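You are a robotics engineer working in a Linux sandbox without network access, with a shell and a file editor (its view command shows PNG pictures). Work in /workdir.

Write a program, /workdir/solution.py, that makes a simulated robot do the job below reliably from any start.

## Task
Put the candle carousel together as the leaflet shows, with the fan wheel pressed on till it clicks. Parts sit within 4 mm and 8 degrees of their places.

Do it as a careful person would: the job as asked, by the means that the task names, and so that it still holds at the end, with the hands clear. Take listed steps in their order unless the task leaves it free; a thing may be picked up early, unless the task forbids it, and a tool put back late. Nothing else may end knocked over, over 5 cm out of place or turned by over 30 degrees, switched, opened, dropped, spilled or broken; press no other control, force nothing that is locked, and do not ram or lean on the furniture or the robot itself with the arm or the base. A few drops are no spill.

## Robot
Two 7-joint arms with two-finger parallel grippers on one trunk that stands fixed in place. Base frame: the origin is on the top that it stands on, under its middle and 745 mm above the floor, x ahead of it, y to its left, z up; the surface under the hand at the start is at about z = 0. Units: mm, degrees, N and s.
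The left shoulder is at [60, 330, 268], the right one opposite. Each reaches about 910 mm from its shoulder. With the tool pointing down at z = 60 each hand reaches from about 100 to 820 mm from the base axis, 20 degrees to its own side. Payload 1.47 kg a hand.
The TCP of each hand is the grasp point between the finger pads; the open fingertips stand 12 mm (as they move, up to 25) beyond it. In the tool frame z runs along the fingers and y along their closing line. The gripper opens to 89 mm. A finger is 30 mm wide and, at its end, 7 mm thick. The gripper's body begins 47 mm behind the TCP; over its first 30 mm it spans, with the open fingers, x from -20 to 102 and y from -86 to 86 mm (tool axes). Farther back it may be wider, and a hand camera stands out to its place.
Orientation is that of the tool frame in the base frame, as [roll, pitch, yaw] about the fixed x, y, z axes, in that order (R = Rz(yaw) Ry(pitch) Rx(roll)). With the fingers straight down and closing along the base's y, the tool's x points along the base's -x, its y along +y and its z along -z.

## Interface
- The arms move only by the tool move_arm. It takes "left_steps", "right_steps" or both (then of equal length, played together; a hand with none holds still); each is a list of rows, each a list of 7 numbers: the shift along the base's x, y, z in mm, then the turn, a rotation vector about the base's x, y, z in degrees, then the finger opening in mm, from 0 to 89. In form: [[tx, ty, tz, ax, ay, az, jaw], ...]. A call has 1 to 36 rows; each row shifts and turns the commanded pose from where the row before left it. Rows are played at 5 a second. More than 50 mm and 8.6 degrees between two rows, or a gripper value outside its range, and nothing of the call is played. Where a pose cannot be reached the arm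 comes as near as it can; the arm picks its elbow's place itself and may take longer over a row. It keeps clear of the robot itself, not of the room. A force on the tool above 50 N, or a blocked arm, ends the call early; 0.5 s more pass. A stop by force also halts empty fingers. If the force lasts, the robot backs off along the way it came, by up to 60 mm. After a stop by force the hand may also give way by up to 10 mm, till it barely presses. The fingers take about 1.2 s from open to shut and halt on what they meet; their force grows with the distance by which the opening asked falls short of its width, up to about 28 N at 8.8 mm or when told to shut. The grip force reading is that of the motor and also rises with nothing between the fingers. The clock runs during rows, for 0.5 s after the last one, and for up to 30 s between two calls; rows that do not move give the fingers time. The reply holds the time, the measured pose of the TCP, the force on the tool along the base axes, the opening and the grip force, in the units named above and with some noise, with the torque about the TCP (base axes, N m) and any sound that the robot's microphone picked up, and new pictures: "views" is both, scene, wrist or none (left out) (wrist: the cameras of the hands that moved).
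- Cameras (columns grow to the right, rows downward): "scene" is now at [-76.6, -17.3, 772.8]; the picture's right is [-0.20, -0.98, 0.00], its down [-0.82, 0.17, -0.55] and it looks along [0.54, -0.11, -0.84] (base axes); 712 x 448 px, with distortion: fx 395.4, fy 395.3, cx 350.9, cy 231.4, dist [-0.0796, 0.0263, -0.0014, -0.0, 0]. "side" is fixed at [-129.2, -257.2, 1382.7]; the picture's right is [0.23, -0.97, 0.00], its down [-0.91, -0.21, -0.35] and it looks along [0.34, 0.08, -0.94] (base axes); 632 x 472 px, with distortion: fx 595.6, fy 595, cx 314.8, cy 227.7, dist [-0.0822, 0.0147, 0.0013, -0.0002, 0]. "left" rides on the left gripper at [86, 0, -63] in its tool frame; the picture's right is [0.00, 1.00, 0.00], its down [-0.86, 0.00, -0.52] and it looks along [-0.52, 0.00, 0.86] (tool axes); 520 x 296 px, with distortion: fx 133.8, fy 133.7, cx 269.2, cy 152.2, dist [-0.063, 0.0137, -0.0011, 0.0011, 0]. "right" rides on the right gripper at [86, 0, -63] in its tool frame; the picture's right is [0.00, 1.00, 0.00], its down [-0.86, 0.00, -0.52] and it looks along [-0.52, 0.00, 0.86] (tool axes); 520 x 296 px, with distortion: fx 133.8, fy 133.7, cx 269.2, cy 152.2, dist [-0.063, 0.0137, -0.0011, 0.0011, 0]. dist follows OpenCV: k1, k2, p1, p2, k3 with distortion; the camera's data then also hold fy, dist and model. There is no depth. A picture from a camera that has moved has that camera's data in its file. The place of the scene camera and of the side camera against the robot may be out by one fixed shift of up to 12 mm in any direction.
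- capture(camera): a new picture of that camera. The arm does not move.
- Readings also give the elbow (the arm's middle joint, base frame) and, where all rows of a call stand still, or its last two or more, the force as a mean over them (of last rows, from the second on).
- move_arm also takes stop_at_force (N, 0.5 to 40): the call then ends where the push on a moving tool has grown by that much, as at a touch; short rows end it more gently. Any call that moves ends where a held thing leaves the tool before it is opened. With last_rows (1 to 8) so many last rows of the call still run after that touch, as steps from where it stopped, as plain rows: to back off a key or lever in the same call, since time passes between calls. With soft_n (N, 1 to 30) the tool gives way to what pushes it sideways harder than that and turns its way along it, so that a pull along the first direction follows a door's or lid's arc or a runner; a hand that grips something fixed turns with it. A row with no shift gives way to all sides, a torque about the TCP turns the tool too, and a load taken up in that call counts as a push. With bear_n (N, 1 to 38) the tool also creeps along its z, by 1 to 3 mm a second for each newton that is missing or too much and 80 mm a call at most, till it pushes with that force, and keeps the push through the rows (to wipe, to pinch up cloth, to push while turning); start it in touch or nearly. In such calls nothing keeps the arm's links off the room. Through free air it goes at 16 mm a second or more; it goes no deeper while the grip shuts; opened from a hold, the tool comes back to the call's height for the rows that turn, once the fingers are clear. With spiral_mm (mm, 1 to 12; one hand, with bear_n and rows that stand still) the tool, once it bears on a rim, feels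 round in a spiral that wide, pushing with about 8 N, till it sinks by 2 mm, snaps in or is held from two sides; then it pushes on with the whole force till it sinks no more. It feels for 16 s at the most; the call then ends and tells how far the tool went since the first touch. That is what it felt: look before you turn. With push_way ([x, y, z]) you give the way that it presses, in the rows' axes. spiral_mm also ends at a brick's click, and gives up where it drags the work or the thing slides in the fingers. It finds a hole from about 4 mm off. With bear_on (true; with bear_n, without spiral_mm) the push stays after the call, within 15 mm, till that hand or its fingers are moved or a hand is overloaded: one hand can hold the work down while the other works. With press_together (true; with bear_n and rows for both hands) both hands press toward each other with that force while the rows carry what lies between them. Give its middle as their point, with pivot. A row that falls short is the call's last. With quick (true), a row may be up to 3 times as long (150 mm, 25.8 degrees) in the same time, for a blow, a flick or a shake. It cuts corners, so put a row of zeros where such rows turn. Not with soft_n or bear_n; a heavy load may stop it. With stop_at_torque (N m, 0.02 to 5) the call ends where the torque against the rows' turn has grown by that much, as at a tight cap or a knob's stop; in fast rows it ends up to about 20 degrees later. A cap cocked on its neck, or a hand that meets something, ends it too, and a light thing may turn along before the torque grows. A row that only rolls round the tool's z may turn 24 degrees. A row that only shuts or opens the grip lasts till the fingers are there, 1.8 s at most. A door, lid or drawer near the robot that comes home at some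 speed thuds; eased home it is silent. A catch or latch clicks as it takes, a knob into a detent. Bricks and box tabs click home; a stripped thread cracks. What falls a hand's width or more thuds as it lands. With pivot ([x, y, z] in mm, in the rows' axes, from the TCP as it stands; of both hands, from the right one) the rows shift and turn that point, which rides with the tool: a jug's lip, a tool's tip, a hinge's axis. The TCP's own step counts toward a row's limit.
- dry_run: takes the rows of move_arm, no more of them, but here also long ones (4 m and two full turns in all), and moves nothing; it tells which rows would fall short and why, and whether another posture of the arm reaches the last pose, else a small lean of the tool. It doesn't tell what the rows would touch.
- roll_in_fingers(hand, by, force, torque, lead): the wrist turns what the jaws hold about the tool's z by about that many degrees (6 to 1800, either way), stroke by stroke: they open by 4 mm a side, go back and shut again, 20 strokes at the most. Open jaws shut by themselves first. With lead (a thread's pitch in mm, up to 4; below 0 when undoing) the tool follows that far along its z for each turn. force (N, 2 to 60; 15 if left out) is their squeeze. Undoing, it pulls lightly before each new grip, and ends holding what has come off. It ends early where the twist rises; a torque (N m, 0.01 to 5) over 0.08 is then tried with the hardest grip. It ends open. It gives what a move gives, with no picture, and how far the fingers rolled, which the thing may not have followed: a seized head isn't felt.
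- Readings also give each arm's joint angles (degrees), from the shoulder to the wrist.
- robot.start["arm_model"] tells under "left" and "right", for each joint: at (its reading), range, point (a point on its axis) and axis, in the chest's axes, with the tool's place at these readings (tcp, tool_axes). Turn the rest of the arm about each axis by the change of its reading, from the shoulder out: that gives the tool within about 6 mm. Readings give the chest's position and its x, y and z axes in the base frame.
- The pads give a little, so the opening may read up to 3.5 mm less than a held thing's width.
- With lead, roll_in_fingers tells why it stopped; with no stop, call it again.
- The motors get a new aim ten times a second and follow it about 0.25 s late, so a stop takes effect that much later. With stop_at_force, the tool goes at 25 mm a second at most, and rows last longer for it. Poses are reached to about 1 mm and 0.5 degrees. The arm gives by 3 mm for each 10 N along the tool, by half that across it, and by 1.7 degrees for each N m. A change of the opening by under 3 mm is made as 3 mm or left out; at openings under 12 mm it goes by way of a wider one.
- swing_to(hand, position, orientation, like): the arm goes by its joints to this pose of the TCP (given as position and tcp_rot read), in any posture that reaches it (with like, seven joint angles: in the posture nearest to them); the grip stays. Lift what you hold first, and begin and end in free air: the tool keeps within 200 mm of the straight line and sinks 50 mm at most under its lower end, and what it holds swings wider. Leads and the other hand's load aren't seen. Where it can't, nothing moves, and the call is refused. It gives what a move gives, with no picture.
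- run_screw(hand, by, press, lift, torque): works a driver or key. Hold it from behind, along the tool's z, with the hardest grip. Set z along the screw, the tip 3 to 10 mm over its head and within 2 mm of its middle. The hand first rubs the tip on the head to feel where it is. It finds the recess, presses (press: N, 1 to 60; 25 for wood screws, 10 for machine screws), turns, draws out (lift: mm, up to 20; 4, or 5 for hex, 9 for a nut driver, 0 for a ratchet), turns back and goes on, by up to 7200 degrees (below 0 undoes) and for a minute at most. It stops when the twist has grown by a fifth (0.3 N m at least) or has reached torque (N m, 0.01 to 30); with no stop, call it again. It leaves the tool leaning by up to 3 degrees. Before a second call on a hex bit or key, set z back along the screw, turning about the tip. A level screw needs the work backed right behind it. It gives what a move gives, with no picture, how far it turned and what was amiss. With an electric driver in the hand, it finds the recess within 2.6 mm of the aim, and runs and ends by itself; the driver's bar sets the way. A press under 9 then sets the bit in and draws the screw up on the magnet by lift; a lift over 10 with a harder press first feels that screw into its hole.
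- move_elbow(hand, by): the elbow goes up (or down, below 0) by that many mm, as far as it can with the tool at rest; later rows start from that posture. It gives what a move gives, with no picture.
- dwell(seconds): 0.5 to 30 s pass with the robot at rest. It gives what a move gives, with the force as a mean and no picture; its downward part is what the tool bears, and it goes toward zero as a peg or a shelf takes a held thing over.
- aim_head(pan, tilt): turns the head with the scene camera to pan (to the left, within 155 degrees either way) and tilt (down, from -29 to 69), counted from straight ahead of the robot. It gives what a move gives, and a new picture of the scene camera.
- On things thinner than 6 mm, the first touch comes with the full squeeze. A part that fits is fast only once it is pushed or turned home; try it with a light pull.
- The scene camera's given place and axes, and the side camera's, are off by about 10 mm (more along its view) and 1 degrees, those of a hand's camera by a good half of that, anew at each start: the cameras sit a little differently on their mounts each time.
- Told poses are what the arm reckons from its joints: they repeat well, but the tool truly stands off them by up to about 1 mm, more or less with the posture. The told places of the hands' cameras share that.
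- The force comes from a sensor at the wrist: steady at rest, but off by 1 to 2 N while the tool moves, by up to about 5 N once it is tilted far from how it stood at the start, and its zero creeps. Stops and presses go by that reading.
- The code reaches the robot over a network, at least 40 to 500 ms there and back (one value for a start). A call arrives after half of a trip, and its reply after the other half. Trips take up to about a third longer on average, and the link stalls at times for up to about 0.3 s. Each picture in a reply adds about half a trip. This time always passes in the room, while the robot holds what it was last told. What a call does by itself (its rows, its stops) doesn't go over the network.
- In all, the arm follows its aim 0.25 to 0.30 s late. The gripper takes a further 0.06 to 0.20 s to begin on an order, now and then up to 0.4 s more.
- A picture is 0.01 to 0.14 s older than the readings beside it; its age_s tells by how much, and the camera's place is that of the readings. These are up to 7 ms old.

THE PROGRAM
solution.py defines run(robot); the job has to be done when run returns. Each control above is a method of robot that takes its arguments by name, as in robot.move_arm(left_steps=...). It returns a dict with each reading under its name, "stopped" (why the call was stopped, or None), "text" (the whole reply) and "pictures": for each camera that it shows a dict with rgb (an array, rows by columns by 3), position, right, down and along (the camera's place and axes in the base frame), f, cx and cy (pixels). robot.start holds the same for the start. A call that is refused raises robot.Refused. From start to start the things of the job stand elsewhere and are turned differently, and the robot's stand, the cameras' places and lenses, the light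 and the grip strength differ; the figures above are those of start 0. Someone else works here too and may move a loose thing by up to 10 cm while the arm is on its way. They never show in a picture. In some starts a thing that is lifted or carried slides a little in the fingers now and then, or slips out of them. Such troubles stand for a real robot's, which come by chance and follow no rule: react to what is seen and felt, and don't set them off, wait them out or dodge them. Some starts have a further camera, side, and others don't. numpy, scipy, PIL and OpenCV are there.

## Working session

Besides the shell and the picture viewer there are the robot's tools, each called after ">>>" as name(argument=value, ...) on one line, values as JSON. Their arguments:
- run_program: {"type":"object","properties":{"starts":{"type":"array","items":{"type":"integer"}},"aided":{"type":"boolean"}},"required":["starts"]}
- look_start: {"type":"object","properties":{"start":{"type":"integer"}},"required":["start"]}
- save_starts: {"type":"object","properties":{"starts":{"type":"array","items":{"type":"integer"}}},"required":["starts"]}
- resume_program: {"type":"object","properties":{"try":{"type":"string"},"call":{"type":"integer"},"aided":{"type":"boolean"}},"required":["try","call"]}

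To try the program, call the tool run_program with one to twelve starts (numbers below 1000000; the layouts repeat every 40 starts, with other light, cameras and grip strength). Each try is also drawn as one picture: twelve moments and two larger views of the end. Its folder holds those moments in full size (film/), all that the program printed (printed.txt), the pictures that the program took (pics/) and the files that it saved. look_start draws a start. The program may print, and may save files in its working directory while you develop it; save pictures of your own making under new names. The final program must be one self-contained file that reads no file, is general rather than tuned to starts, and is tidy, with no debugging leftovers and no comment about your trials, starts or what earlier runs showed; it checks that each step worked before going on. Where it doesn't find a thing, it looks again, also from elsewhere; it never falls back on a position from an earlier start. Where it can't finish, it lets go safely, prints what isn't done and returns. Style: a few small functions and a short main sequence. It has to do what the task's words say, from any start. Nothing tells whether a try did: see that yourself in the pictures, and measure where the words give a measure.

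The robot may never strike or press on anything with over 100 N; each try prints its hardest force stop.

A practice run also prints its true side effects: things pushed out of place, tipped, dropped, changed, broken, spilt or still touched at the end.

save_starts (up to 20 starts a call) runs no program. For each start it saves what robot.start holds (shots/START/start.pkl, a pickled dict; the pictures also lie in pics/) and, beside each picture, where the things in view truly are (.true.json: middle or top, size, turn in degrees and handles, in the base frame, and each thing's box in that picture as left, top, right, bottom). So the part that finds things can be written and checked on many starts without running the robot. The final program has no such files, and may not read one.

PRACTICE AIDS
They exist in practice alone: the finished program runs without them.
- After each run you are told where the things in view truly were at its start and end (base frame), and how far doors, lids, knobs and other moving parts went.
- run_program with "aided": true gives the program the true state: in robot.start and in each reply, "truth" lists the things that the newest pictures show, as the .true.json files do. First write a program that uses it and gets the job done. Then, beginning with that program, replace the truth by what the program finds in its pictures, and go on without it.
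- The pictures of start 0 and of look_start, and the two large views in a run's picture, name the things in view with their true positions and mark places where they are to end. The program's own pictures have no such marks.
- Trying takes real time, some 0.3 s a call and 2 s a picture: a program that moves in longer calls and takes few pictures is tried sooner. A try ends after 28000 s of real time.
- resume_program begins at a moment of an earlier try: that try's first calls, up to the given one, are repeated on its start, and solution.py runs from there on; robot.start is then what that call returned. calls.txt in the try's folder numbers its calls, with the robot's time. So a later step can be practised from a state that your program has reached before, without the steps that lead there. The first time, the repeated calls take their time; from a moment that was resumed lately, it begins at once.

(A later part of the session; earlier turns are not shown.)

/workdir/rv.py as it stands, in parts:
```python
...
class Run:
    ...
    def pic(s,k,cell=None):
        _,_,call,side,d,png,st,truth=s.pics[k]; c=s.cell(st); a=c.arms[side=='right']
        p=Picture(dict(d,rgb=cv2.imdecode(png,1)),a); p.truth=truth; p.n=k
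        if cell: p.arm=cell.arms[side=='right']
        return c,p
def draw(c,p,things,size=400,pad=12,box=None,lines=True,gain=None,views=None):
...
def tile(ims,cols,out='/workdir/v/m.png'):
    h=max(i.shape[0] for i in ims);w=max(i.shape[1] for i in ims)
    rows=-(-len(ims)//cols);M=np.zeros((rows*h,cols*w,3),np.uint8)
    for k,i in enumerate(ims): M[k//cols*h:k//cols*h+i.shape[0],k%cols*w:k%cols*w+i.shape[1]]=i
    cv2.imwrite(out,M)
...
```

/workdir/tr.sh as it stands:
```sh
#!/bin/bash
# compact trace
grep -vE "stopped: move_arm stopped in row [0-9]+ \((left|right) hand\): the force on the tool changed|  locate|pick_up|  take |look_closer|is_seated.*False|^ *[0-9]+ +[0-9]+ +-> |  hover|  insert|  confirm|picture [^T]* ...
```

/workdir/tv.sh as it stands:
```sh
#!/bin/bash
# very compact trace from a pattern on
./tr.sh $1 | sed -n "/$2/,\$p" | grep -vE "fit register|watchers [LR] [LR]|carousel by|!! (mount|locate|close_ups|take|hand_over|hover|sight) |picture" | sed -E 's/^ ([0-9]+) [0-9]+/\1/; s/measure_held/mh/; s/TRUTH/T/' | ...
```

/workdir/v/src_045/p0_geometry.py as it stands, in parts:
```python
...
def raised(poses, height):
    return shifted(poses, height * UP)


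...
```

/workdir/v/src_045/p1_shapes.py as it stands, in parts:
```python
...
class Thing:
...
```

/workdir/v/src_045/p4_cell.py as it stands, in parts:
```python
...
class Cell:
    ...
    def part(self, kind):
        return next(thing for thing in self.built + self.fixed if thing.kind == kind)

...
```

```bash
cd /workdir; export OMP_NUM_THREADS=1; ./tr.sh 046_start257 | sed -n '/^ *810 /,/^ *903 /p' | cut -c1-170 | head -70;  ./tv.sh 046_start257 "mount finial" | tail -32 | cut -c1-200; cat > a52.py <<'E'
from rv import *
r=Run('046_start257')
ks=[k for k,p in r.pics.items() if 800<=p[2]<=872]
print([(k,r.pics[k][2],r.pics[k][3]) for k in ks])
ims=[]
for k in ks:
    c,p=r.pic(k)
    if r.pics[k][2]>=838: t=Thing('finial',raised(c.part('wheel').pose,-9))
    else: t=[x for x in c.loose if x.kind=='finial'][0]
    ims.append(draw(c,p,[t],300,pad=14,lines=False))
tile(ims,5)
E
python a52.py
```

```text
 810 1120 !! hand_over the other hand cannot take the finial
 810 1120 !! mount the other hand cannot take the finial
 810 1120 mount finial
 818 1127 seen finial[435.1 407.6 7.4 43.1 -86.4 -15.2] s0.86
 818 1135 plan -> cost 6.9 w16 tip[5.4 0. 1. ] z[1. 0. 0.] lean 3 L
 823 1141 fit take [0. 0.2 0. 0. 0. 0. ] 0.56
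 826 1144 hold L w15.7 [0.1 0.2 0. -177.6 0.7 0.3] 
 827 1146 hand_over L finial
 834 1158 hold L w15.7 [0.7 0.1 0. 0. 0.4 0.1] 
 834 1158 measure_held L -> 
 834 1158 fit take [0.1 0.1 0.3 -1. 0.4 0.5] 0.44
 837 1162 hold R w17.6 [-1.1 0.3 0.2 0.9 1.3 15. ] 
 844 1171 watchers R L
 846 1173 carousel by wheel [0.6 0.1 0.4]
 846 1173 fit register [-0.3 0.1 0. 0. 0. 0. ] 0.54
 846 1173 fit register [-0.2 0.1 0. 0. 0. 0. ] 0.59
 846 1173 hold R w17.6 [-0.2 0.3 0.1 0. -7. 0. ] 
 846 1173 measure_held R -> 
 848 1177 lower-> 8.38
 852 1181 carousel by wheel [0. 0.1 0.4]
 852 1181 fit register [0. 0.1 0. 0. 0. 0. ] 0.56
 852 1181 fit register [-0.1 0.1 0. 0. 0. 0. ] 0.57
 852 1181 hold R w17.6 [-0.1 0.6 0.1 0. 0.2 0. ] 
 852 1181 measure_held R -> 
 854 1186 lower-> 8.43
 857 1193 lower-> 0.61
 861 1198 carousel by wheel [-0.2 0.2 0.3]
 861 1198 seen finial[311.3 -58.5 213.6 -176.6 18.4 39. ] s0.56
 861 1198 mount finial
 870 1205 seen finial[304.4 -60.9 169.9 2.4 7.4 40.8] s0.29
 870 1206 find finial vane-> 
 903 1232 find_parts 
1897 2157 hold L w17.6 [2.8 0. 0.8 28.7 0.1 -16.5] 
1898 2159 hand_over L finial
1907 2173 hold L w17.6 [6.8 0.7 4.6 0. 14.8 0. ] 
mh-> 1907 2173 fit take [-0.1 -2.7 1.2 0. 0.9 1.1] 0.41
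1910 2176 hold R w16.0 [-0.4 0. -2.9 16.7 0.6 88.9] 
mh-> 9.52 1929 2199 hold R w16.0 [4.5 0.9 -7.7 0. 28. 0. ] 
mh-> 1931 2204 hold R w16.0 [5.4 0.1 7. 0. 0. 0. ] 
9.00 8.90 8.00 8.40 8.30 8.10 1950 2247 SHORT R [-0.1 0.3 -5.5 0.1 0.1 0.1] [48.9 11.3 5.2 103.8 -8.7 102.4 -11.7]
2.20 1954 2251 seen finial[312.4 -54.9 168.8 0. 0. 73.1] s0.01
1954 2251 mount finial
1966 2259 seen finial[310.6 -56. 169.3 0. 0. 61.6] s0.15
1966 2259 find finial vane-> finial[328.8 -34.8 198.1 -86.5 17.4 137. ] s0.51
1966 2259 seen finial[328.8 -34.8 198.1 -86.5 17.4 137. ] s0.51
1966 2281 plan -> cost 2.3 w17 tip[5.4 0. 32. ] z[1. 0. 0.] lean 3 L
1969 2290 fit take [-1.7 0.4 0. 0. 0. -2.2] 0.37
1972 2293 hold L w17.3 [1.5 0.8 0.1 72.4 -1.3 1.9] 
1973 2295 hand_over L finial
1973 2296 put_down L
1979 2304 mount finial
1987 2309 seen finial[515.8 408.9 19.9 -154.3 69.3 58. ] s0.45
1987 2309 find finial vane-> finial[514.3 414.6 7.1 -84.1 -29.1 128.4] s0.75
1987 2309 seen finial[514.3 414.6 7.1 -84.1 -29.1 128.4] s0.75
1987 2316 plan -> cost 6.4 w16 tip[-4.9 0. 0. ] z[-1. 0. 0.2] lean 5 L
1992 2322 fit take [-0.5 0.2 0. 0. 0. 0.7] 0.49
1995 2324 hold L w15.7 [-0.2 0.5 0. 59.8 0.6 11. ] 
1996 2326 hand_over L finial
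2004 2338 hold L w15.7 [-1.1 0.5 0.9 0. 0. 0.1] 
mh-> 2004 2338 fit take [-0.4 -1. 0.3 0.1 -1.4 0.7] 0.44
2007 2342 hold R w17.3 [0.8 0. 0.1 0.3 2. 179.6] 
2017 2355 hold R w17.3 [-1.1 0.2 0.3 0.1 0.4 0. ] 
mh-> 1.17 2023 2365 seen finial[307.2 -61. 167.4 0. 0. 54.9] s0.56
2023 2365 SEATED
[(164, 800, 'left'), (165, 814, 'left'), (166, 818, 'left'), (167, 823, 'left'), (168, 833, 'right'), (169, 834, 'left'), (170, 845, 'right'), (171, 846, 'left'), (172, 851, 'right'), (173, 852, 'left'), (174, 860, 'right'), (175, 861, 'left'), (176, 866, 'right'), (177, 870, 'right')]
```

View /workdir/v/m.png

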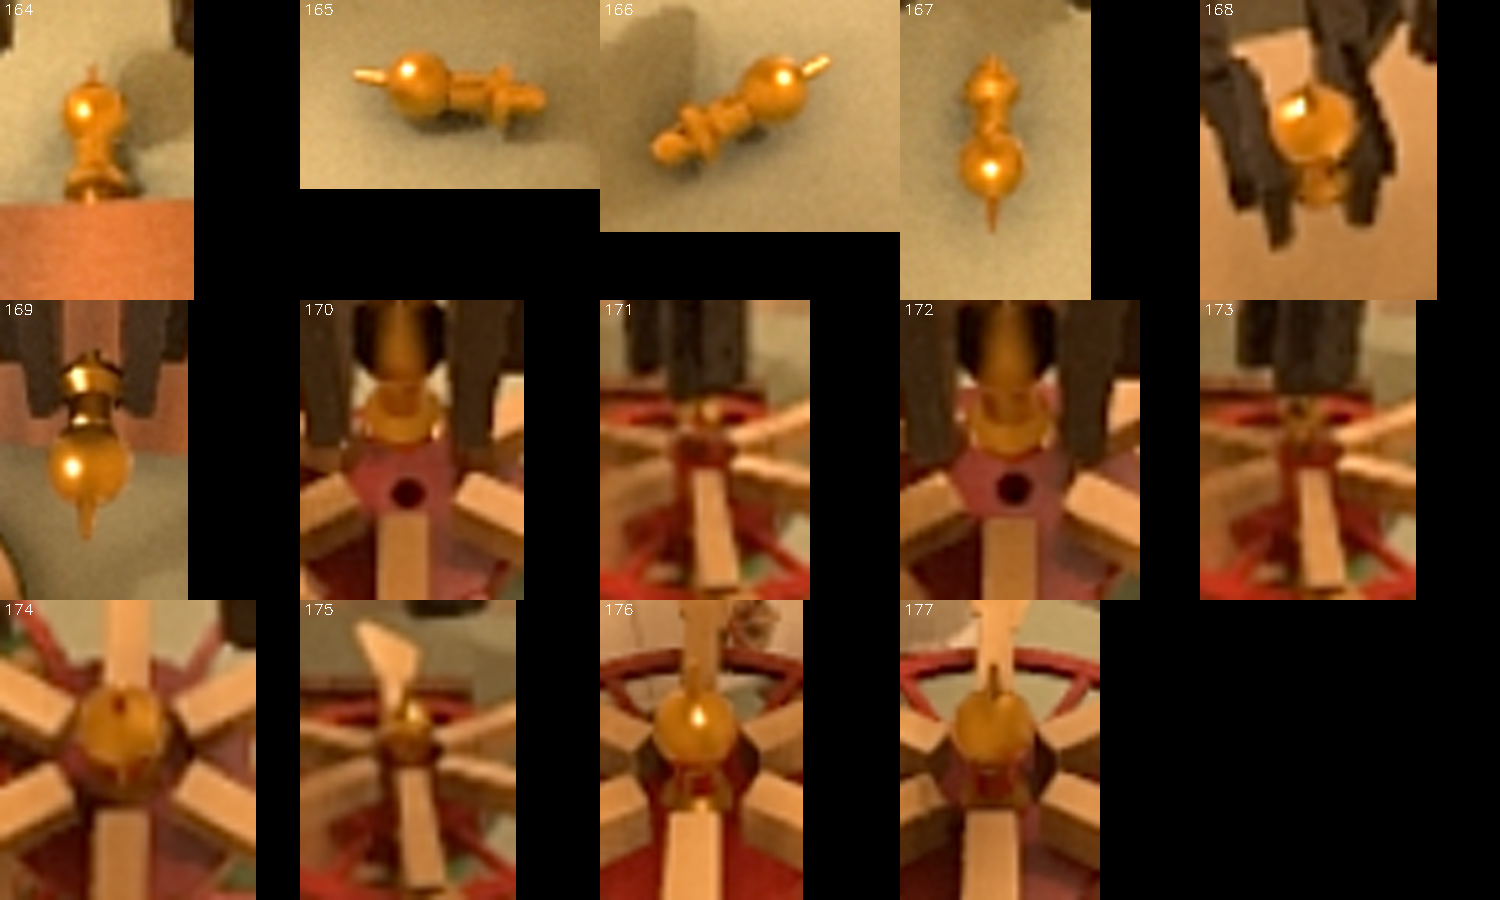

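```bash
cd /workdir; cat src/p2_vision.py
```

```text
# ---------------------------------------------------------------- pictures

def colour_features(rgb):
    red, green, blue = np.moveaxis(np.log(np.maximum(rgb, 0) + 6), -1, 0)
    return np.stack([green - red - (blue - red) / 3, blue - red, red], -1)


def colour_shares(rgb, table_colour):
    """How much each pixel looks like each colour. Small dim spots are holes, and pale spots amid gold are glints."""
    features = colour_features(rgb) - table_colour
    likely = np.array([(1 + (((features - middle) / spread) ** 2).sum(-1) / 6) ** -4.5 / np.prod(spread)
                       for middle, spread in np.array(list(COLOURS.values()), np.float32)])
    shares = likely / likely.sum(0)
    light = rgb.sum(-1).clip(0) + 10
    around = cv2.morphologyEx(light, cv2.MORPH_CLOSE, cv2.getStructuringElement(cv2.MORPH_ELLIPSE, (17, 17)))
    shares[0] = np.maximum(shares[0], np.clip(2.4 - 3 * light / around, 0, 1))
    glints = np.minimum(2 * cv2.blur(shares[GOLD], (5, 5)), shares[WHITE] + shares[WOOD])
    shares[GOLD] = np.maximum(shares[GOLD], glints * (cv2.blur(shares[WOOD], (15, 15)) < .3))
    return shares


def pick(image, pixels, outside):
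    """The image's values at these pixels."""
    x, y = np.moveaxis(np.round(pixels).astype(int), -1, 0)
    inside = (x >= 0) & (y >= 0) & (x < image.shape[1]) & (y < image.shape[0])
    return np.where(inside, image[y * inside, x * inside], outside)


class Picture:
    """A hand camera's picture, freed of distortion, with each pixel's share of each colour."""

    def __init__(self, data, arm):
        self.arm, self.tool, self.width = arm, arm.tool, arm.width
        self.told = np.eye(4)
        self.told[:3] = np.c_[data['right'], data['down'], data['along'], placed(arm.tool, EYE[None])[0]]
        self.focus = np.array([data['f'], data.get('fy', data['f'])])
        self.centre = np.array([data['cx'], data['cy']])
        self.size = data['rgb'].shape[1::-1]
        lens = np.r_[np.c_[np.diag(self.focus), self.centre], [[0, 0, 1]]]
        maps = cv2.initUndistortRectifyMap(lens, np.array(data.get('dist', np.zeros(5))), None, lens, self.size, cv2.CV_32FC1)
        self.rgb = cv2.remap(np.ascontiguousarray(data['rgb'], np.uint8), *maps, cv2.INTER_CUBIC, borderMode=cv2.BORDER_REPLICATE)
        if arm.table_colour is None:
            arm.table_colour = self.table_colour()
        shares = (255 * colour_shares(cv2.GaussianBlur(np.float32(self.rgb), (0, 0), .5), arm.table_colour)).astype(np.uint8)
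        self.shares = np.array([*shares, *(cv2.dilate(share, np.ones((3, 3))) for share in shares)])

    def table_colour(self):
        """The greenest of the large areas before the robot is the table."""
        pixels, _ = self.project(np.mgrid[100:420:4, -300:300:4, 0:1].reshape(3, -1).T)
        x, y = pixels[pick(self.hand_depths(), pixels, 0) > 1e3].round().astype(int).T
        features = colour_features(cv2.blur(np.float32(self.rgb), (3, 3))[y, x])
        features = features[abs(features[:, 0] - np.percentile(features[:, 0], 80)) < .04]
        return np.percentile(features, [50, 70, 50], axis=0).diagonal().astype(np.float32)

    def camera(self):
        return self.told @ self.arm.mount_error

    def project(self, points):
        """Pixels and depths of points."""
        seen = local(self.camera(), points)
        return seen[..., :2] / np.maximum(seen[..., 2:], 1) * self.focus + self.centre, seen[..., 2]

    def hand_depths(self):
        depths = np.full(self.size[::-1], 1e4, np.float32)
        for pixels, depth in zip(*self.project(placed(self.tool, hand_corners(self.width).reshape(-1, 8, 3)))):
            if depth.min() > 5:
                cv2.fillConvexPoly(depths, cv2.convexHull(pixels.round().astype(np.int32)), 20)
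        return cv2.erode(depths, np.ones((3, 3)))

    def edges(self, pixels, normals, colours, reach):
        """How far out along each normal the likeliest edge of that colour lies, and how clear it is."""
        band = 2 + int(reach / 1.5)
        offsets = np.arange(-2 * reach - band - 1, 2 * reach + band + 1.5) / 2
        x, y = np.moveaxis(pixels[:, None] + offsets[:, None] * normals[:, None], -1, 0).astype(np.float32)
        profile = cv2.remap(np.float32(self.rgb), x, y, cv2.INTER_LINEAR, borderMode=cv2.BORDER_REPLICATE)
        slope = length(np.roll(profile, 1, 1) - np.roll(profile, -1, 1)) / (length(profile).mean(1, keepdims=True) + 40)
        rows = y.clip(0, self.size[1] - 1) + np.float32(colours[:, None] * self.size[1])
        total = cv2.remap(self.shares.reshape(-1, self.size[0]), x, rows, cv2.INTER_LINEAR).cumsum(1) / (255. * band)
        at = np.arange(band + 1, len(offsets) - band - 1)
        inside, outside = total[:, at - 1] - total[:, at - band - 1], total[:, at + band + 1] - total[:, at + 1]
        before, here, after = slope[:, at - 1], slope[:, at], slope[:, at + 1]
        clear = np.tanh(here / .08) * np.sqrt(inside + .01) * (1 - .7 * outside) * (here >= np.maximum(before, after))
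        best = np.arange(len(x)), (clear * here ** .25 / (1 + (offsets[at] / reach) ** 2)).argmax(1)
        fine = (after - before)[best] / np.maximum(2 * here - before - after, 1e-4)[best] / 4
        return offsets[at][best[1]] + fine.clip(-.25, .25), clear[best]


class View:
    """A picture with the depth and colour that the known things give each pixel."""

    def __init__(self, picture, things, table=None):
        self.picture = picture
        nearest = np.full(picture.size[::-1], 8e4, np.float32)
        for thing in things:
            pixels, depth = picture.project(thing.points())
            shown = (depth > 20) & ((pixels > 0) & (pixels < np.array(picture.size) - 1)).all(1)
            codes = np.float32(8 * depth.round() + thing.shape.skin_colours)
            halves = (.8 * thing.shape.spacing * picture.focus[0] / depth + .6).astype(int).clip(1, 8)
            for half in np.unique(halves[shown]):
                layer, these = np.full_like(nearest, 8e4), shown & (halves == half)
                np.minimum.at(layer, tuple(pixels[these].round().astype(int).T[::-1]), codes[these])
                nearest = np.minimum(nearest, cv2.erode(layer, np.ones((2 * half + 1,) * 2)))
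        self.depths = np.minimum(nearest // 8 + 5, picture.hand_depths())
        expected = np.where(nearest < 8e4, nearest % 8, TABLE).astype(int)
        plain = (expected != WHITE) & ((nearest < 8e4) | self.sees(table))
        self.usual = np.where(plain, np.take_along_axis(picture.shares, expected[None], 0)[0].clip(64), np.uint8(255))

    def sees(self, table):
        """Which pixels look at the table."""
        mask = np.full(self.depths.shape, table is None, np.uint8)
        if table is not None:
            pixels, depth = self.picture.project(np.linspace(table, np.roll(table, 1, 0), 60).reshape(-1, 3))
            cv2.fillConvexPoly(mask, cv2.convexHull(pixels[depth > 5].round().astype(np.int32)), 1)
        return mask > 0

    def outline(self, shape, where):
        """Visible points on the shape's colour borders: place, pixel, outward normal and colour."""
        picture = self.picture
        corners = placed(where, shape.corners)
        pixels, depth = picture.project(corners)
        low, high = (limit.reduceat(np.c_[pixels, depth], shape.ends[:-1]) for limit in (np.minimum, np.maximum))
        shown = np.flatnonzero((low[:, 2] > 15) & (low[:, :2] < picture.size).all(1) & (high[:, :2] > 0).all(1))
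        if not len(shown):
            return None
        origin = np.maximum(low[shown, :2].min(0) - 3, 0)
        extent = np.minimum(high[shown, :2].max(0) + 3, picture.size) - origin
        canvas = np.full((3 * extent[::-1] + 2).astype(int), -1, np.int8)
        eye = local(where, picture.camera()[None, :3, 3])[0, 2]
        sides = []
        for piece in shown[np.argsort(-abs(shape.heights[shown] - eye), kind='stable')]:
            drawn = (48 * (pixels[shape.ends[piece]:shape.ends[piece + 1]] - origin)).astype(np.int32)
            hull = cv2.convexHull(drawn, returnPoints=False)[:, 0]
            cv2.fillConvexPoly(canvas, drawn[hull], int(shape.colours[piece]), shift=4)
            hull = hull + shape.ends[piece]
            sides.append(np.c_[hull, np.append(hull[1:], hull[0]), 0 * hull + shape.colours[piece]])
        first, second, colours = np.concatenate(sides).T
        spans = pixels[second] - pixels[first]
        reached = np.append(0, np.cumsum(length(spans)))
        along = np.interp(np.arange(0, reached[-1] - .1, max(1., reached[-1] / 1500)), reached, np.arange(len(reached)))
        side, part = along.astype(int), along[:, None] % 1
        points = corners[first[side]] * (1 - part) + corners[second[side]] * part
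        normals, colours = unit(spans[side, ::-1] * [1, -1]), colours[side]
        pixels, depth = picture.project(points)
        inner, outer = (pick(canvas, 3 * (pixels + way * normals - origin), -2) for way in (-.6, .9))
        keep = (inner == colours) & (outer != colours) & (outer != -2) & (pick(self.depths, pixels, 0) > depth)
        keep &= ((pixels > 3) & (pixels < np.array(picture.size) - 4)).all(1)
        return (points[keep], pixels[keep], normals[keep], colours[keep]) if keep.sum() > 5 else None


def support(views, points, colours):
    """How much better the views agree with things of these colours at these points than with none."""
    logs = np.log(np.arange(25, 281), dtype=np.float32)
    total, weight = 0, 3e-6
    for view in views:
        pixels, depth = view.picture.project(points)
        x, y = (pixels[..., k].round().astype(int).clip(0, view.picture.size[k] - 1) for k in (0, 1))
        seen = (abs(pixels[..., 0] - x) + abs(pixels[..., 1] - y) <= 1) & (depth > 40) & (depth < view.depths[y, x])
        share, usual = view.picture.shares[colours, y, x], view.usual[y, x]
        trust = seen * (1 - np.minimum(share, usual) / 300) / (depth ** 2 + 1)
        total = total + trust * (logs[share] - logs[usual])
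        weight = weight + trust
    return total / weight


FREE, UPRIGHT = np.array([30, 30, 30, 30, 30, 30.]), np.array([30, 30, .01, .01, .01, 30])


def fit(shape, where, views, reaches=(4, 3, 3, 2, 2, 1.5), slack=FREE, axes=np.eye(3), calibrate=False, near=None):
    """Fit a shape's outline to the edges in the views. Returns the pose and how well it fits.

    slack tells how far each shift along the axes, and each turn about them, may stray.
    With calibrate the camera's mount is fitted too. With near, the edges next to that point count most.
    """
    start = where = where @ pose(shape.middle)
    score, arm, frame = 0, views[0].picture.arm, block_diag(axes, axes, np.eye(6))
    for reach in reaches:
        normal = frame * (reach / np.r_[slack, 6, 6, 6, .7, .7, .7]) ** 2 @ frame.T
        pull = normal @ np.r_[step_between(where, start), step_between(arm.mount_error, np.eye(4))]
        merits = []
        for view in views:
            outline = view.outline(shape, where @ pose(-shape.middle))
            if outline is None:
                continue
            points, pixels, normals, colours = outline
            offset, clear = view.picture.edges(pixels, normals, colours, reach)
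            camera = view.picture.camera()
            seen = local(camera, points)
            slope = np.c_[normals, -(normals * seen[:, :2]).sum(1) / seen[:, 2]] * view.picture.focus[0] / seen[:, 2:]
            push = slope @ camera[:3, :3].T
            jacobian = np.c_[push, np.radians(np.cross(points - where[:3, 3], push)),
                             -calibrate * np.c_[slope, np.radians(np.cross(seen, slope))]]
            weight = clear ** 2 / (1 + (offset / (.4 * reach)) ** 2)
            if near is not None:
                spread = 200 + length(points - near) ** 2
                weight *= (spread.min() / spread) ** 2
            normal += jacobian.T @ (jacobian * weight[:, None])
            pull += jacobian.T @ (weight * offset)
            merits.append(clear * np.exp(-offset ** 2 / 1.5))
        if not merits:
            return start @ pose(-shape.middle), 0.
        step = np.linalg.solve(normal, pull)
        where = nudged(where, step[:6])
        if calibrate:
            arm.mount_error = arm.mount_error @ pose(step[6:9], step[9:])
        score = np.concatenate(merits).sum() / (sum(map(len, merits)) + 10)
    return where @ pose(-shape.middle), score


def contrast(views, poses, probes):
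    """How well a shape at these poses is filled with its colours, with little of them around it and no part under the table."""
    points, colours = placed(poses[:, None], probes[0]), probes[1]
    on, off = np.moveaxis(support(views, points, colours + [[NEARBY], [0]]), 1, 0)
    return (on - .7 * off.clip(-.6) - .7).mean(1) + (points[:, 0, :, 2].min(1) + 3).clip(None, 0) / 10


def guesses(kind, views, low, high, count):
    """Random poses of a thing, standing, lying or anyhow, that put a point of it where its colour is seen."""
    shape = SHAPES[kind]
    main = np.bincount(shape.skin_colours).argmax()
    places = CHANCE.uniform(low, high, (min(int(np.prod(np.subtract(high, low)) / 200), 300000), 3))
    places[:, 2] = low[2] + (places[:, 2] - low[2]) * CHANCE.choice([.15, 1], len(places))
    odds = support(views, places, main + NEARBY) - .2
    best = np.argsort(-odds)[:max(50, (odds > .1).sum())]
    _, cells, crowds = np.unique(places[best] // 25, axis=0, return_inverse=True, return_counts=True)
    odds = odds[best].clip(.01) ** 2 / (crowds[cells] + 5)
    places = places[CHANCE.choice(best, count, p=odds / odds.sum())]
    yaw, roll, spin = CHANCE.uniform(-180, 180, (3, count))
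    roll = np.choose(np.arange(count) % 4, [0, 90 * np.sign(roll), roll, 0])
    poses = turn('z', yaw / 30) if kind in FURNITURE else turn('z', yaw) @ turn('x', roll) @ turn('z', spin * (kind != 'vane'))
    anchors = CHANCE.choice(shape.skin[shape.skin_colours == main], count)
    return shifted(poses, (places - placed(poses, anchors[:, None])[:, 0]) * [1, 1, kind not in FURNITURE])


def rivals(poses, merit):
    """How many better poses there are next to each."""
    return ((cdist(poses[:, :3, 3], poses[:, :3, 3]) < 20) & (merit > merit[:, None])).sum(1)


def search(kind, views, low, high):
    """The likeliest distinct poses of a thing inside a box, best first, found by trial and error."""
    shape, fixed = SHAPES[kind], kind in FURNITURE
    probes = shape.probes(300, (15, 15, 0)) if fixed else shape.probes(60, 8)
    poses = guesses(kind, views, low, high, 100 if fixed else 600)
    merit = contrast(views, poses, probes)
    for size in np.geomspace(.3, .05, 48):
        best = np.argsort(.03 * rivals(poses @ pose(shape.middle), merit) - merit)[:max(50, int(.93 * len(merit)))]
        poses, merit = poses[best], merit[best]
        steps = CHANCE.normal(0, size, (len(poses), 6)) * (CHANCE.random((len(poses), 6)) < .5)
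        steps *= np.repeat([.6 * shape.radius, 40], 3) * ([1, 1, 0, 0, 0, .3] if fixed else 1)
        tried = nudged(poses @ pose(shape.middle), steps) @ pose(-shape.middle)
        gain = contrast(views, tried, probes) - merit
        poses[gain > 0], merit = tried[gain > 0], merit + gain.clip(0)
    order = np.argsort(-merit)
    return poses[order[rivals(poses[order] @ pose(shape.middle), merit[order]) == 0]]


def peg_doubt(kind, views, poses):
    """Only its peg tells which way up a vane is: how clearly the views lack it at these poses."""
    if kind != 'vane':
        return 0
    peg = SHAPES[kind].skin[SHAPES[kind].skin[:, 2] < 5]
    return -.12 * support(views, placed(poses, peg), WOOD).mean(1).clip(None, 0)


def examine(kind, where, views):
    """Fit a thing near this pose, trying its lookalikes. Returns the thing, with how sure it is."""
    shape, fixed = SHAPES[kind], kind in FURNITURE
    views = sorted(views, key=lambda view: length(local(view.picture.camera(), placed(where, shape.middle[None]))[0] * [2, 2, 1]))
    starts = where @ pose(shape.middle) @ LOOKALIKES.get(kind, turn('x', [0, 180])) @ pose(-shape.middle)
    reaches, slack, count = ((14, 9, 6, 4, 3, 2, 1.5), UPRIGHT, 12) if fixed else ((4, 3, 3, 2, 2, 1.5), FREE, 4)
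    poses, scores = map(np.array, zip(*(fit(shape, start, views[:count], reaches, slack) for start in starts)))
    sure = scores + contrast(views, poses, shape.probes(300, (15, 15, 0) if fixed else 8)) / 2
    sure += .06 * (poses[:, 2, 2] > .98) - peg_doubt(kind, views, poses)
    return Thing(kind, poses[sure.argmax()], sure.max())


def overlap(thing, other):
    """The share of a thing's surface that lies where the other thing is."""
    return (cKDTree(other.points()).query(thing.points(), distance_upper_bound=4)[0] < 4).mean()


def find(kinds, pictures, known, table, low, high):
    """As many of the listed things as the pictures show in a box, the surest first."""
    found, kinds = [], list(kinds)
    for needed in (.65, .45, .25):
        views = [View(picture, known + found, table) for picture in pictures if kinds]
        offers = [examine(kind, where, views) for kind in dict.fromkeys(kinds)
                  for where in search(kind, views, low, high)[:kinds.count(kind) + 2]]
        for thing in sorted(offers, key=lambda offer: -offer.sure):
            parts = [other for other in known + found if other.kind in KIT]
            if thing.sure > needed and thing.kind in kinds and all(overlap(thing, other) < .3 for other in parts):
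                found.append(thing)
                kinds.remove(thing.kind)
    return found


def find_table(pictures):
    """The corners of the table top."""
    grid = np.moveaxis(np.mgrid[-100:1000:5, -900:900:5, 0:1][..., 0], 0, -1)
    votes = 0
    for picture in pictures:
        pixels, depth = picture.project(grid)
        votes = votes + (pick(picture.shares[TABLE], pixels, 0) > 170) * (depth > 50)
    mask = cv2.morphologyEx(np.uint8(votes > 1), cv2.MORPH_OPEN, np.ones((5, 5)))
    _, labels, sizes, _ = cv2.connectedComponentsWithStats(mask)
    top = grid[mask * (sizes[labels, 4] > 1000) > 0]
    return np.c_[cv2.boxPoints(cv2.minAreaRect(np.float32(top[:, :2]))), np.zeros(4)]
```

```bash
cd /workdir; cat src/p5_grips.py; cat src/x_dev.py
```

```text
# ---------------------------------------------------------------- steps and grips

# The leaflet's steps: the part, the part that its seats are reckoned from, those seats, and how deep it goes in.
Step = collections.namedtuple('Step', 'kind parent seats depth')
STEPS = [
    Step('turntable', 'base', ring(0, 4.5, [60]), 13.5),
    Step('fir', 'turntable', ring(FIGURE_RING, DISC_TOP - 8, [240]), 8),
    Step('snowman', 'turntable', ring(FIGURE_RING, DISC_TOP - 8, [0]), 8),
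    Step('bell', 'turntable', ring(FIGURE_RING, DISC_TOP - 8, [120]), 8),
    Step('post', 'base', ring(POST_RING, 4.5, [0, 120, 240]), 13.5),
    Step('crown', 'base', ring(0, 128, [0]), 45.5),
    Step('candle', 'base', ring(CANDLE_RING, 4, [60, 180, 300]), 15),
    Step('wheel', 'crown', ring(0, 50, [30]), 10.5),
    Step('vane', 'wheel', ring(VANE_RING, -10, range(0, 360, 60)), 10),
    Step('finial', 'wheel', ring(0, -9, [0]), 9),
]
SPINNING = 'turntable', 'fir', 'snowman', 'bell', 'wheel', 'vane', 'finial'
FOLDS = {'turntable': 3, 'crown': 3, 'wheel': 6, 'vane': 1}


def symmetries(kind):
    return turn('z', np.arange(0, 360, 360 / FOLDS.get(kind, 24)))


def pinch(point, width, depth, cost=0, rolls=(0,), yaws=(0,), play=200):
    """A place to pinch a part: the width there, how far the tips go past it, and the tilt that costs 1."""
    return [(pose(point, (roll, 0, 0)) @ turn('z', yaw), width, depth, cost, play) for roll in rolls for yaw in yaws]


PINCHES = {
    'turntable': pinch((0, 0, 125), 8, 17, yaws=(0, 30, 60, 90), play=20) + pinch((0, 0, 55), 14, 12, 2, yaws=(0, 60)),
    'fir': pinch((0, 0, 31), 21.6, 9) + pinch((0, 0, 44), 16, 9, 1) + pinch((0, 0, 14.5), 26, 9, 1),
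    'snowman': pinch((0, 0, 38), 18, 9) + pinch((0, 0, 19), 25, 9, 1),
    'bell': pinch((0, 0, 27), 19, 9) + pinch((0, 0, 10), 26, 9, 1) + pinch((0, 0, 46), 6.6, 6, 2),
    'post': pinch((0, 0, 106), 18, 11) + pinch((0, 0, 70), 16.4, 9, .5) + pinch((0, 0, 35), 17, 9, 1),
    'crown': (pinch((40, 0, -5), 24, 3, yaws=[180], play=15) + pinch((40, 0, -5), 24, 3, .5, play=15)),
    'candle': pinch((0, 0, 56), 14, 7.5) + pinch((0, 0, 20), 14, 7.5, 1),
    'wheel': pinch((0, 0, -7), 60, 7, yaws=[30], play=10) + pinch((0, 0, -20), 24, 4, 1, rolls=[180], play=20),
    'vane': (pinch((22, 0, 16), 10, 3.5, yaws=[180], play=15) + pinch((22, 0, 16), 10, 3.5, 1.5, play=15)
             + pinch((85, 0, 16), 2, -3, 4, (-60, 120), (0, 180), 20) + pinch((47, 0, 16), 13.5, 5, 2, (-90, 90), (0, 180), 15)
             + pinch((-5, 0, 16), 10, 6, 2, [180], (0, 180), 20) + pinch((26, 0, 16), 12, 5, 3, (-90, 90), (0, 180), 15)
             + pinch((26, 0, 16), 15, 6, 4, (-135, -45, 45, 135), (0, 180), 10)),
    'finial': pinch((0, 0, 32), 17, 8) + pinch((0, 0, 11), 15.6, 8, 1),
}

# A grip: the tool's pose in the part's frame, and how far back the fingers are clear of the part.
Grip = collections.namedtuple('Grip', 'cost tool width standoff')
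Choice = collections.namedtuple('Choice', 'cost grip frame joints')
TAKING, LEAVING = 14, 9  # How much wider than a part the fingers open.
PUSHING = 50  # The opening at which one finger pushes a part.
HOVER, LIFT = 18, 45  # How far over its seat a part is measured, and how far it is lifted at first.


@functools.lru_cache(None)
def grips(kind):
    """All the ways to hold a part in which only the pads touch it."""
    shape, found = SHAPES[kind], []
    room = Room(shape.skin[::2])
    for (frame, width, depth, cost, play), tilt in itertools.product(PINCHES[kind], range(-120, 121, 10)):
        for side, short in itertools.product((0, -5, 5, -10, 10), (0, 1.3, 2.6, 4)) if abs(tilt) <= 2 * play else ():
            tool = frame @ pointing_down(0, tilt) @ pose((side, 0, depth - short - tip_reach(width)))
            if room.hand_gap(tool[None], width + TAKING)[0] > 2 and room.hand_gap(tool[None], width + 3)[0] > 0:
                standoff = 55 - local(tool, shape.corners)[:, 2].min()
                found.append(Grip(cost + (tilt / play) ** 2 + (side / 10) ** 2 + (short / 3.5) ** 2, tool, width, standoff))
    return found


class Station:
    """The poses, of which any will do, in which an arm is to take or leave a part."""

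    def __init__(self, arm, room, frames, spare, rise, dislike=lambda tools: 0, floor=0):
        self.arm, self.room, self.frames, self.spare, self.rise = arm, room, frames, spare, rise
        self.dislike, self.floor = dislike, floor

    def rough(self, grip):
        """The least that each pose can cost: by the tool's tilt and its depth under the floor; endless in the table."""
        tools = self.frames @ grip.tool
        corners = np.r_[hand_corners(grip.width), hand_corners(grip.width + self.spare)]
        heights = (tools[:, 2, :3] @ corners.T).min(1) + tools[:, 2, 3]
        costs = (angle(tools[:, :3, 2], -UP) / 45) ** 2 + 3 * (self.floor - heights).clip(0, 2) + self.dislike(tools)
        return np.where(heights > .5, costs + 3 * sum(likeness(tools, setback, 120) for setback in self.arm.setbacks), np.inf)

    def rate(self, grip):
        """The cost of each pose, with the way in and the way out, and the posture for it."""
        costs, tools = self.rough(grip), self.frames @ grip.tool
        costs[np.argsort(costs)[36:]] = np.inf
        ways = [tools, backed(tools, grip.standoff), raised(tools, self.rise), backed(tools, 18), raised(tools, self.rise / 2)]
        gaps, joints = np.where(np.isfinite(costs), Room.FAR, 0.), np.zeros((len(tools), 7))
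        for way, jaw in [(tools, grip.width)] + [(way, grip.width + self.spare) for way in ways]:
            if (free := gaps > 1).any():
                gaps[free] = np.minimum(gaps[free], self.room.hand_gap(way[free], jaw))
        if (free := gaps > 1).any():
            joints[free] = self.arm.reach(tools[free])[0]
            postures, strain = self.arm.follow(np.concatenate([way[free] for way in ways[:3]]), np.tile(joints[free], (3, 1)), 10)
            costs[free] += strain.reshape(3, -1).max(0) / 20
            gaps[free] = np.minimum(gaps[free], self.room.link_gap(self.arm, postures).reshape(3, -1).min(0) - 5)
        return np.where(gaps > 1, costs + ((8 - gaps).clip(0) / 4) ** 2 + (Room.FAR - gaps) / 100, np.inf), joints

    def best(self, grip):
        costs, joints = self.rate(grip)
        return Choice(costs.min(), grip, self.frames[costs.argmin()], joints[costs.argmin()])


def cheapest(kind, *stations, enough=4, limit=25):
    """Grips that suit all the stations, the cheapest first, each as its choice at the first station."""
    bounds = np.array([grip.cost + sum(np.min(station.rough(grip)) for station in stations) for grip in grips(kind)])
    tools, found = np.array([grip.tool for grip in grips(kind)]), []
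    for _ in range(200):
        index = bounds.argmin()
        content = len(found) >= enough and min(each.cost for each in found) < bounds[index] + len(found) / enough
        if content or bounds[index] > limit:
            break
        grip = grips(kind)[index]
        choice = stations[0].best(grip)
        cost = grip.cost + choice.cost
        for station in stations[1:]:
            cost += station.best(grip).cost if np.isfinite(cost) else 0
        found += [choice._replace(cost=cost)] * bool(np.isfinite(cost))
        bounds += min(1.5, (cost - bounds[index]).clip(0) / 3) * likeness(tools, grip.tool, 12)
        bounds[index] = np.inf
    return sorted(found, key=lambda choice: choice.cost)


class Relay:
    """The ways in which an arm can take a part from the other hand and then seat it."""

    def __init__(self, cell, arm, step):
        self.turns = symmetries(step.kind)
        self.choices = cheapest(step.kind, seat_station(cell, arm, step), enough=20)

    def rough(self, given):
        tips = [placed(grip.tool, np.array([[0, 0, 15]]))[0] for grip in [given] + [each.grip for each in self.choices[:1]]]
        return max(0, 35 - length(tips[0] - tips[-1])) / 10

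    def best(self, given):
        """The best grip beside the given one, with those turns of the part that keep the hands apart."""
        hands = np.concatenate([hand_shape(round(given.width + spare)).skin for spare in (0, LEAVING)])
        room, best = Room(placed(given.tool, hands[hands[:, 2] > -130])), Choice(np.inf, None, None, None)
        for choice in self.choices:
            if choice.cost < best.cost:
                tools, gaps = self.turns @ choice.grip.tool, np.full(len(self.turns), 9.)
                for back, spare in ((0, 0), (0, TAKING), (25, TAKING)):
                    if (free := gaps > 2.5).any():
                        gaps[free] = np.minimum(gaps[free], room.hand_gap(backed(tools[free], back), choice.grip.width + spare))
                cost = choice.cost + ((9 - gaps.max()) / 3) ** 2
                if gaps.max() > 2.5 and cost < best.cost:
                    best = choice._replace(cost=cost, frame=self.turns[gaps > max(2.5, gaps.max() - 1)])
        return best


def free_seats(cell, step):
    seats = [seat for parent in cell.built if parent.kind == step.parent for seat in parent.pose @ step.seats]
    return [seat for seat in seats if not any(thing.kind == step.kind and apart(thing.pose, seat) < 12 for thing in cell.built)]


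def seats_under(cell, part):
    """The free seats that a part is seen to sit in: one or none."""
    step, middle = next(step for step in STEPS if step.kind == part.kind), pose(part.shape.middle)

    def holds(seat):
        errors = step_between(seat @ symmetries(step.kind) @ middle, part.pose @ middle)
        return ((length(errors[:, :3]) < 3.5) & (length(errors[:, 3:5]) < 6) & (abs(errors[:, 5]) < 8)).any()

    return [seat for seat in free_seats(cell, step) if part.sure > .15 and holds(seat)]


def seat_station(cell, arm, step, but=None):
    """Where to leave a part. It is best held near its peg, with the camera outside the carousel and low down."""
    axis = cell.part('base').pose[:2, 3]
    frames = np.concatenate([seat @ symmetries(step.kind) for seat in free_seats(cell, step)])

    def dislike(tools):
        outside = length(tools[:, :2, 3] + EYE[0] * tools[:, :2, 0] - axis) - length(tools[:, :2, 3] - axis)
        lever = length(tools[:, :2, 3] + 15 * tools[:, :2, 2] - frames[:, :2, 3])
        return 1.5 * (tools[:, 2, 0] + .3).clip(0) + (EYE[0] - outside) / 400 + (lever - 50).clip(0)

    return Station(arm, cell.room(arm, but), frames, LEAVING, step.depth + HOVER, dislike)


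def pick_station(cell, arm, part):
    """Where to take a part. A vane may be taken a little askew: the fingers roll it as they shut."""
    frames, askew = part.pose @ symmetries(part.kind), 0
    if part.kind == 'vane':
        rolls = np.array([0, -12, 12, -24, 24])
        frames, askew = part.pose @ pose((0, 0, 16)) @ turn('x', rolls) @ pose((0, 0, -16)), (rolls / 15) ** 2
    elif part.kind == 'crown':
        frames = np.r_[frames, frames @ pose((0, 0, -10), (180, 0, 0))]
    elif part.kind not in FOLDS:
        frames = frames @ turn('z', bearing(part.pose[2]))
    bottom = part.points()[:, 2].min()
    return Station(arm, cell.room(arm, part), frames, TAKING, LIFT, lambda tools: askew, (bottom + 2) * (bottom > 5))


def plan_pick(cell, part, step):
    """The grip and the arm for a part: one that also seats it, else one for passing it on, else any."""
    sources = [pick_station(cell, arm, part) for arm in cell.arms if arm.sign * (part.middle()[1] - cell.middle()) > -260]
    sequels = [(0, lambda arm: [seat_station(cell, arm, step, part)]),
               (3, lambda arm: [Relay(cell, arm.other, step)]),
               (12, lambda arm: [])]
    plans = []
    for extra, sequel in sequels:
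        for source in sources:
            limit = min([25] + [cost for cost, _, _ in plans]) - extra
            if limit > 4 * bool(extra):
                choices = cheapest(part.kind, source, *sequel(source.arm), limit=limit)
                plans += [(choice.cost + extra, choice, source.arm) for choice in choices]
    if not plans:
        raise Trouble(f'there is no room to grip the {part.kind}')
    return min(plans, key=lambda plan: plan[0])[1:]


# ======== development only
import pickle, time, traceback, os
np.set_printoptions(suppress=True,precision=1,linewidth=200)
def ypr(T): return np.r_[T[:3,3],Rotation.from_matrix(T[:3,:3]).as_euler('xyz',degrees=True)]
class Dev: calls=0; pics=0; depth=0; log=None; data=None; t0=time.time(); cell=None; cpu={}
def note(*a):
    Dev.log.write('%4d %4.0f %s%s\n'%(Dev.calls,time.time()-Dev.t0,'  '*Dev.depth,' '.join(map(str,a)))); Dev.log.flush()
def dump(*rec): pickle.dump(rec,Dev.data); Dev.data.flush()
def snap(cell):
    T=lambda L:[(t.kind,t.pose.copy(),t.sure) for t in L]
    return dict(fixed=T(cell.fixed),built=T(cell.built),loose=T(cell.loose),table=cell.table,low=cell.low.copy(),high=cell.high.copy(),
      extra={k:v for k,v in vars(cell).items() if isinstance(v,(bool,int,float))},
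      arms=[dict(mount_error=a.mount_error,table_colour=a.table_colour,jaw=a.jaw,tool=a.tool,joints=a.joints,width=a.width,clicks=a.clicks,grip=a.grip and tuple(a.grip),held=cell.loose.index(a.held) if a.held in cell.loose else None) for a in cell.arms])
def restore(cell,s,live=False):
    for k in('fixed','built','loose'): setattr(cell,k,[Thing(*t) for t in s[k]])
    cell.table=s['table']; cell.set_walls(*s['high'][:2],s['low'][1]); vars(cell).update(s['extra'])
    for a,d in zip(cell.arms,s['arms']):
        vars(a).update({k:v for k,v in d.items() if not(live and k in('tool','joints','width'))}); a.grip=d['grip'] and Grip(*d['grip']); a.held=None if d['held'] is None else cell.loose[d['held']]
class Proxy:
    def __init__(s,r): s.r=r; s.start=r.start; s.Refused=r.Refused
    def __getattr__(s,n):
        def f(**k):
            try: rep=getattr(s.r,n)(**k)
            except s.r.Refused as e: Dev.calls+=1; note('REFUSED',n,e); raise
            Dev.calls+=1; Dev.last=rep
            if time.time()-Dev.t0>CAP: raise RuntimeError('out of time')
            if rep['stopped'] and not(k.get('stop_at_force') and 'left' not in rep['stopped'][5:]): note('stopped:',n,rep['stopped'][:150])
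            for l in rep['text'].split('\n'):
                if 'heard' in l or 'leant' in l or 'touch' in l[:60] and not l.startswith('stopped'): note(l)
            dump('call',Dev.calls,n,k,[(rep[x+'_joint angles'],rep[x+'_position'],rep[x+'_tcp_rot']) for x in('left','right')],rep['stopped'],[l for l in rep['text'].split('\n') if ':' not in l])
            return rep
        return f
def show(v):
    if isinstance(v,Thing): return '%s%s s%.2f'%(v.kind,ypr(v.pose),v.sure)
    if isinstance(v,Arm): return v.side[0].upper()
    if isinstance(v,Step): return v.kind
    if isinstance(v,Choice): g=v.grip; return 'cost %.1f w%.0f tip%s z%s lean %.0f'%(v.cost,g.width,placed(g.tool,np.array([[0,0,tip_reach(g.width)]]))[0],g.tool[:3,2],angle((v.frame@g.tool)[:3,2],-UP))
    if isinstance(v,np.ndarray) and v.shape==(4,4): return str(ypr(v))
    if isinstance(v,(float,np.floating)): return '%.2f'%v
    if isinstance(v,(str,bool)): return str(v)
    if isinstance(v,(list,tuple)) and len(v)<30: return ' '.join(filter(None,map(show,v[-3:] if len(v)>5 and isinstance(v[0],Thing) and v[0].kind=='robot' else v)))
    return ''
def traced(name,state=False,quiet=False):
    g=globals(); f=g[name]
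    def w(*a,**k):
        if state: dump('state',name,Dev.calls,Dev.pics,snap(Dev.cell))
        t=time.process_time(); args=show(a)
        if not quiet: note(name,args); Dev.depth+=1
        try: r=f(*a,**k)
        except Trouble as e: note('!!',name,e); raise
        finally: Dev.depth-=not quiet; Dev.cpu[name]=Dev.cpu.get(name,0)+time.process_time()-t
        if quiet==1 or (not quiet and show(r)): note(name+' '+args if quiet else '','->',show(r))
        return r
    g[name]=w
_pic=Arm.picture
def picture(a):
    p=_pic(a); d=dict(Dev.last['pictures'][a.side]); rgb=d.pop('rgb'); Dev.pics+=1; p.n=Dev.pics
    dump('pic',Dev.pics,Dev.calls,a.side,d,cv2.imencode('.png',np.asarray(rgb,np.uint8))[1],snap(Dev.cell),Dev.last.get('truth')); note('picture',Dev.pics,show(a),ypr(a.tool),versus()); return p
def versus():
    a=Dev.cell.holder()
    if not a or not Dev.last.get('truth'): return ''
    mid=placed(a.held.pose,np.array([[-12*(a.held.kind=='crown'),0,0]])+a.held.shape.middle)[0]
    ts=sorted([t for t in Dev.last['truth'] if a.held.kind in t['name']],key=lambda t:length(t['centre']-mid))
    return 'TRUTH %s tilt %d/%.0f'%((ts[0]['centre']-mid)@a.tool[:3,:3],ts[0]['tilt'],angle(a.held.pose[:3,2],UP)) if ts and a.held.kind!='crown' and length(ts[0]['centre']-mid)<40 else ''
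Arm.picture=picture
_fit=fit
def fit(shape,where,views,*a,**k):
    r=_fit(shape,where,views,*a,**k); import sys; who=sys._getframe(1).f_code.co_name
    if who in('take','register','calibrate','look_over'): note('fit',who,step_between(where@pose(shape.middle),r[0]@pose(shape.middle)),'%.2f'%r[1])
    return r
_hold=Arm.hold
def hold(a,part,where): s=step_between(part.pose@pose(part.shape.middle),where@pose(part.shape.middle)); _hold(a,part,where); note('hold',show(a),'w%.1f'%a.width,(s.reshape(2,3)@a.tool[:3,:3]).ravel(),versus())
Arm.hold=hold
_read=Arm.read
def read(a,reply,aim=np.eye(4)):
    r=_read(a,reply,aim)
    if aim[2,3] and not reply['stopped'] and apart(aim,a.tool)>4: note('SHORT',show(a),step_between(aim,a.tool),a.joints)
    return r
Arm.read=read
_rb=Router.roundabout
def roundabout(s,e,n): t=time.process_time(); r=_rb(s,e,n); note('roundabout',show(s.arm),len(e),len(n),r and len(r[1]),'%.1fs'%(time.process_time()-t)); return r
Router.roundabout=roundabout
_mc=move_carousel
def move_carousel(cell,ref,m): note('carousel by',ref.kind,step_between(ref.pose,m)[[0,1,5]]); _mc(cell,ref,m)
_Cell=Cell
class Cell(_Cell):
    def __init__(s,r): super().__init__(r); Dev.cell=s
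_run=run
RESUME=None; CAP=2400
def run(robot):
    Dev.log=open('trace.txt','w'); Dev.data=open('data.pkl','wb'); Dev.t0=time.time()
    for n in('mount','pick_up','hand_over','put_down','hover','press_wheel'): traced(n,True)
    for n in('survey','calibrate','locate','look_closer','take','insert','confirm','find_parts','shove','feel_peg','push','clear_ground','look_over'): traced(n)
    for n in('find_furniture','plan_pick','lower','measure_held','is_seated','find','levelled','watchers'): traced(n,quiet=1)
    for n in('travel','close_ups','track','examine'): traced(n,quiet=2)
    if RESUME:
        f=open(RESUME[0],'rb')
        while not((r:=pickle.load(f))[0]=='state' and r[2]==RESUME[1]): pass
        globals()['survey']=lambda cell: restore(cell,r[4],True); Dev.calls=RESUME[1]
        if any(a['clicks'] for a in r[4]['arms']): globals()['press_wheel']=lambda cell: None
    try: _run(Proxy(robot))
    except Exception: note(traceback.format_exc()); print(traceback.format_exc()[-600:])
    note('cpu',{k:round(v) for k,v in Dev.cpu.items()}); print('calls',Dev.calls,'pics',Dev.pics,'real %.0f cpu %.0f'%(time.time()-Dev.t0,time.process_time()),'built',len(Dev.cell.built)-1)
```

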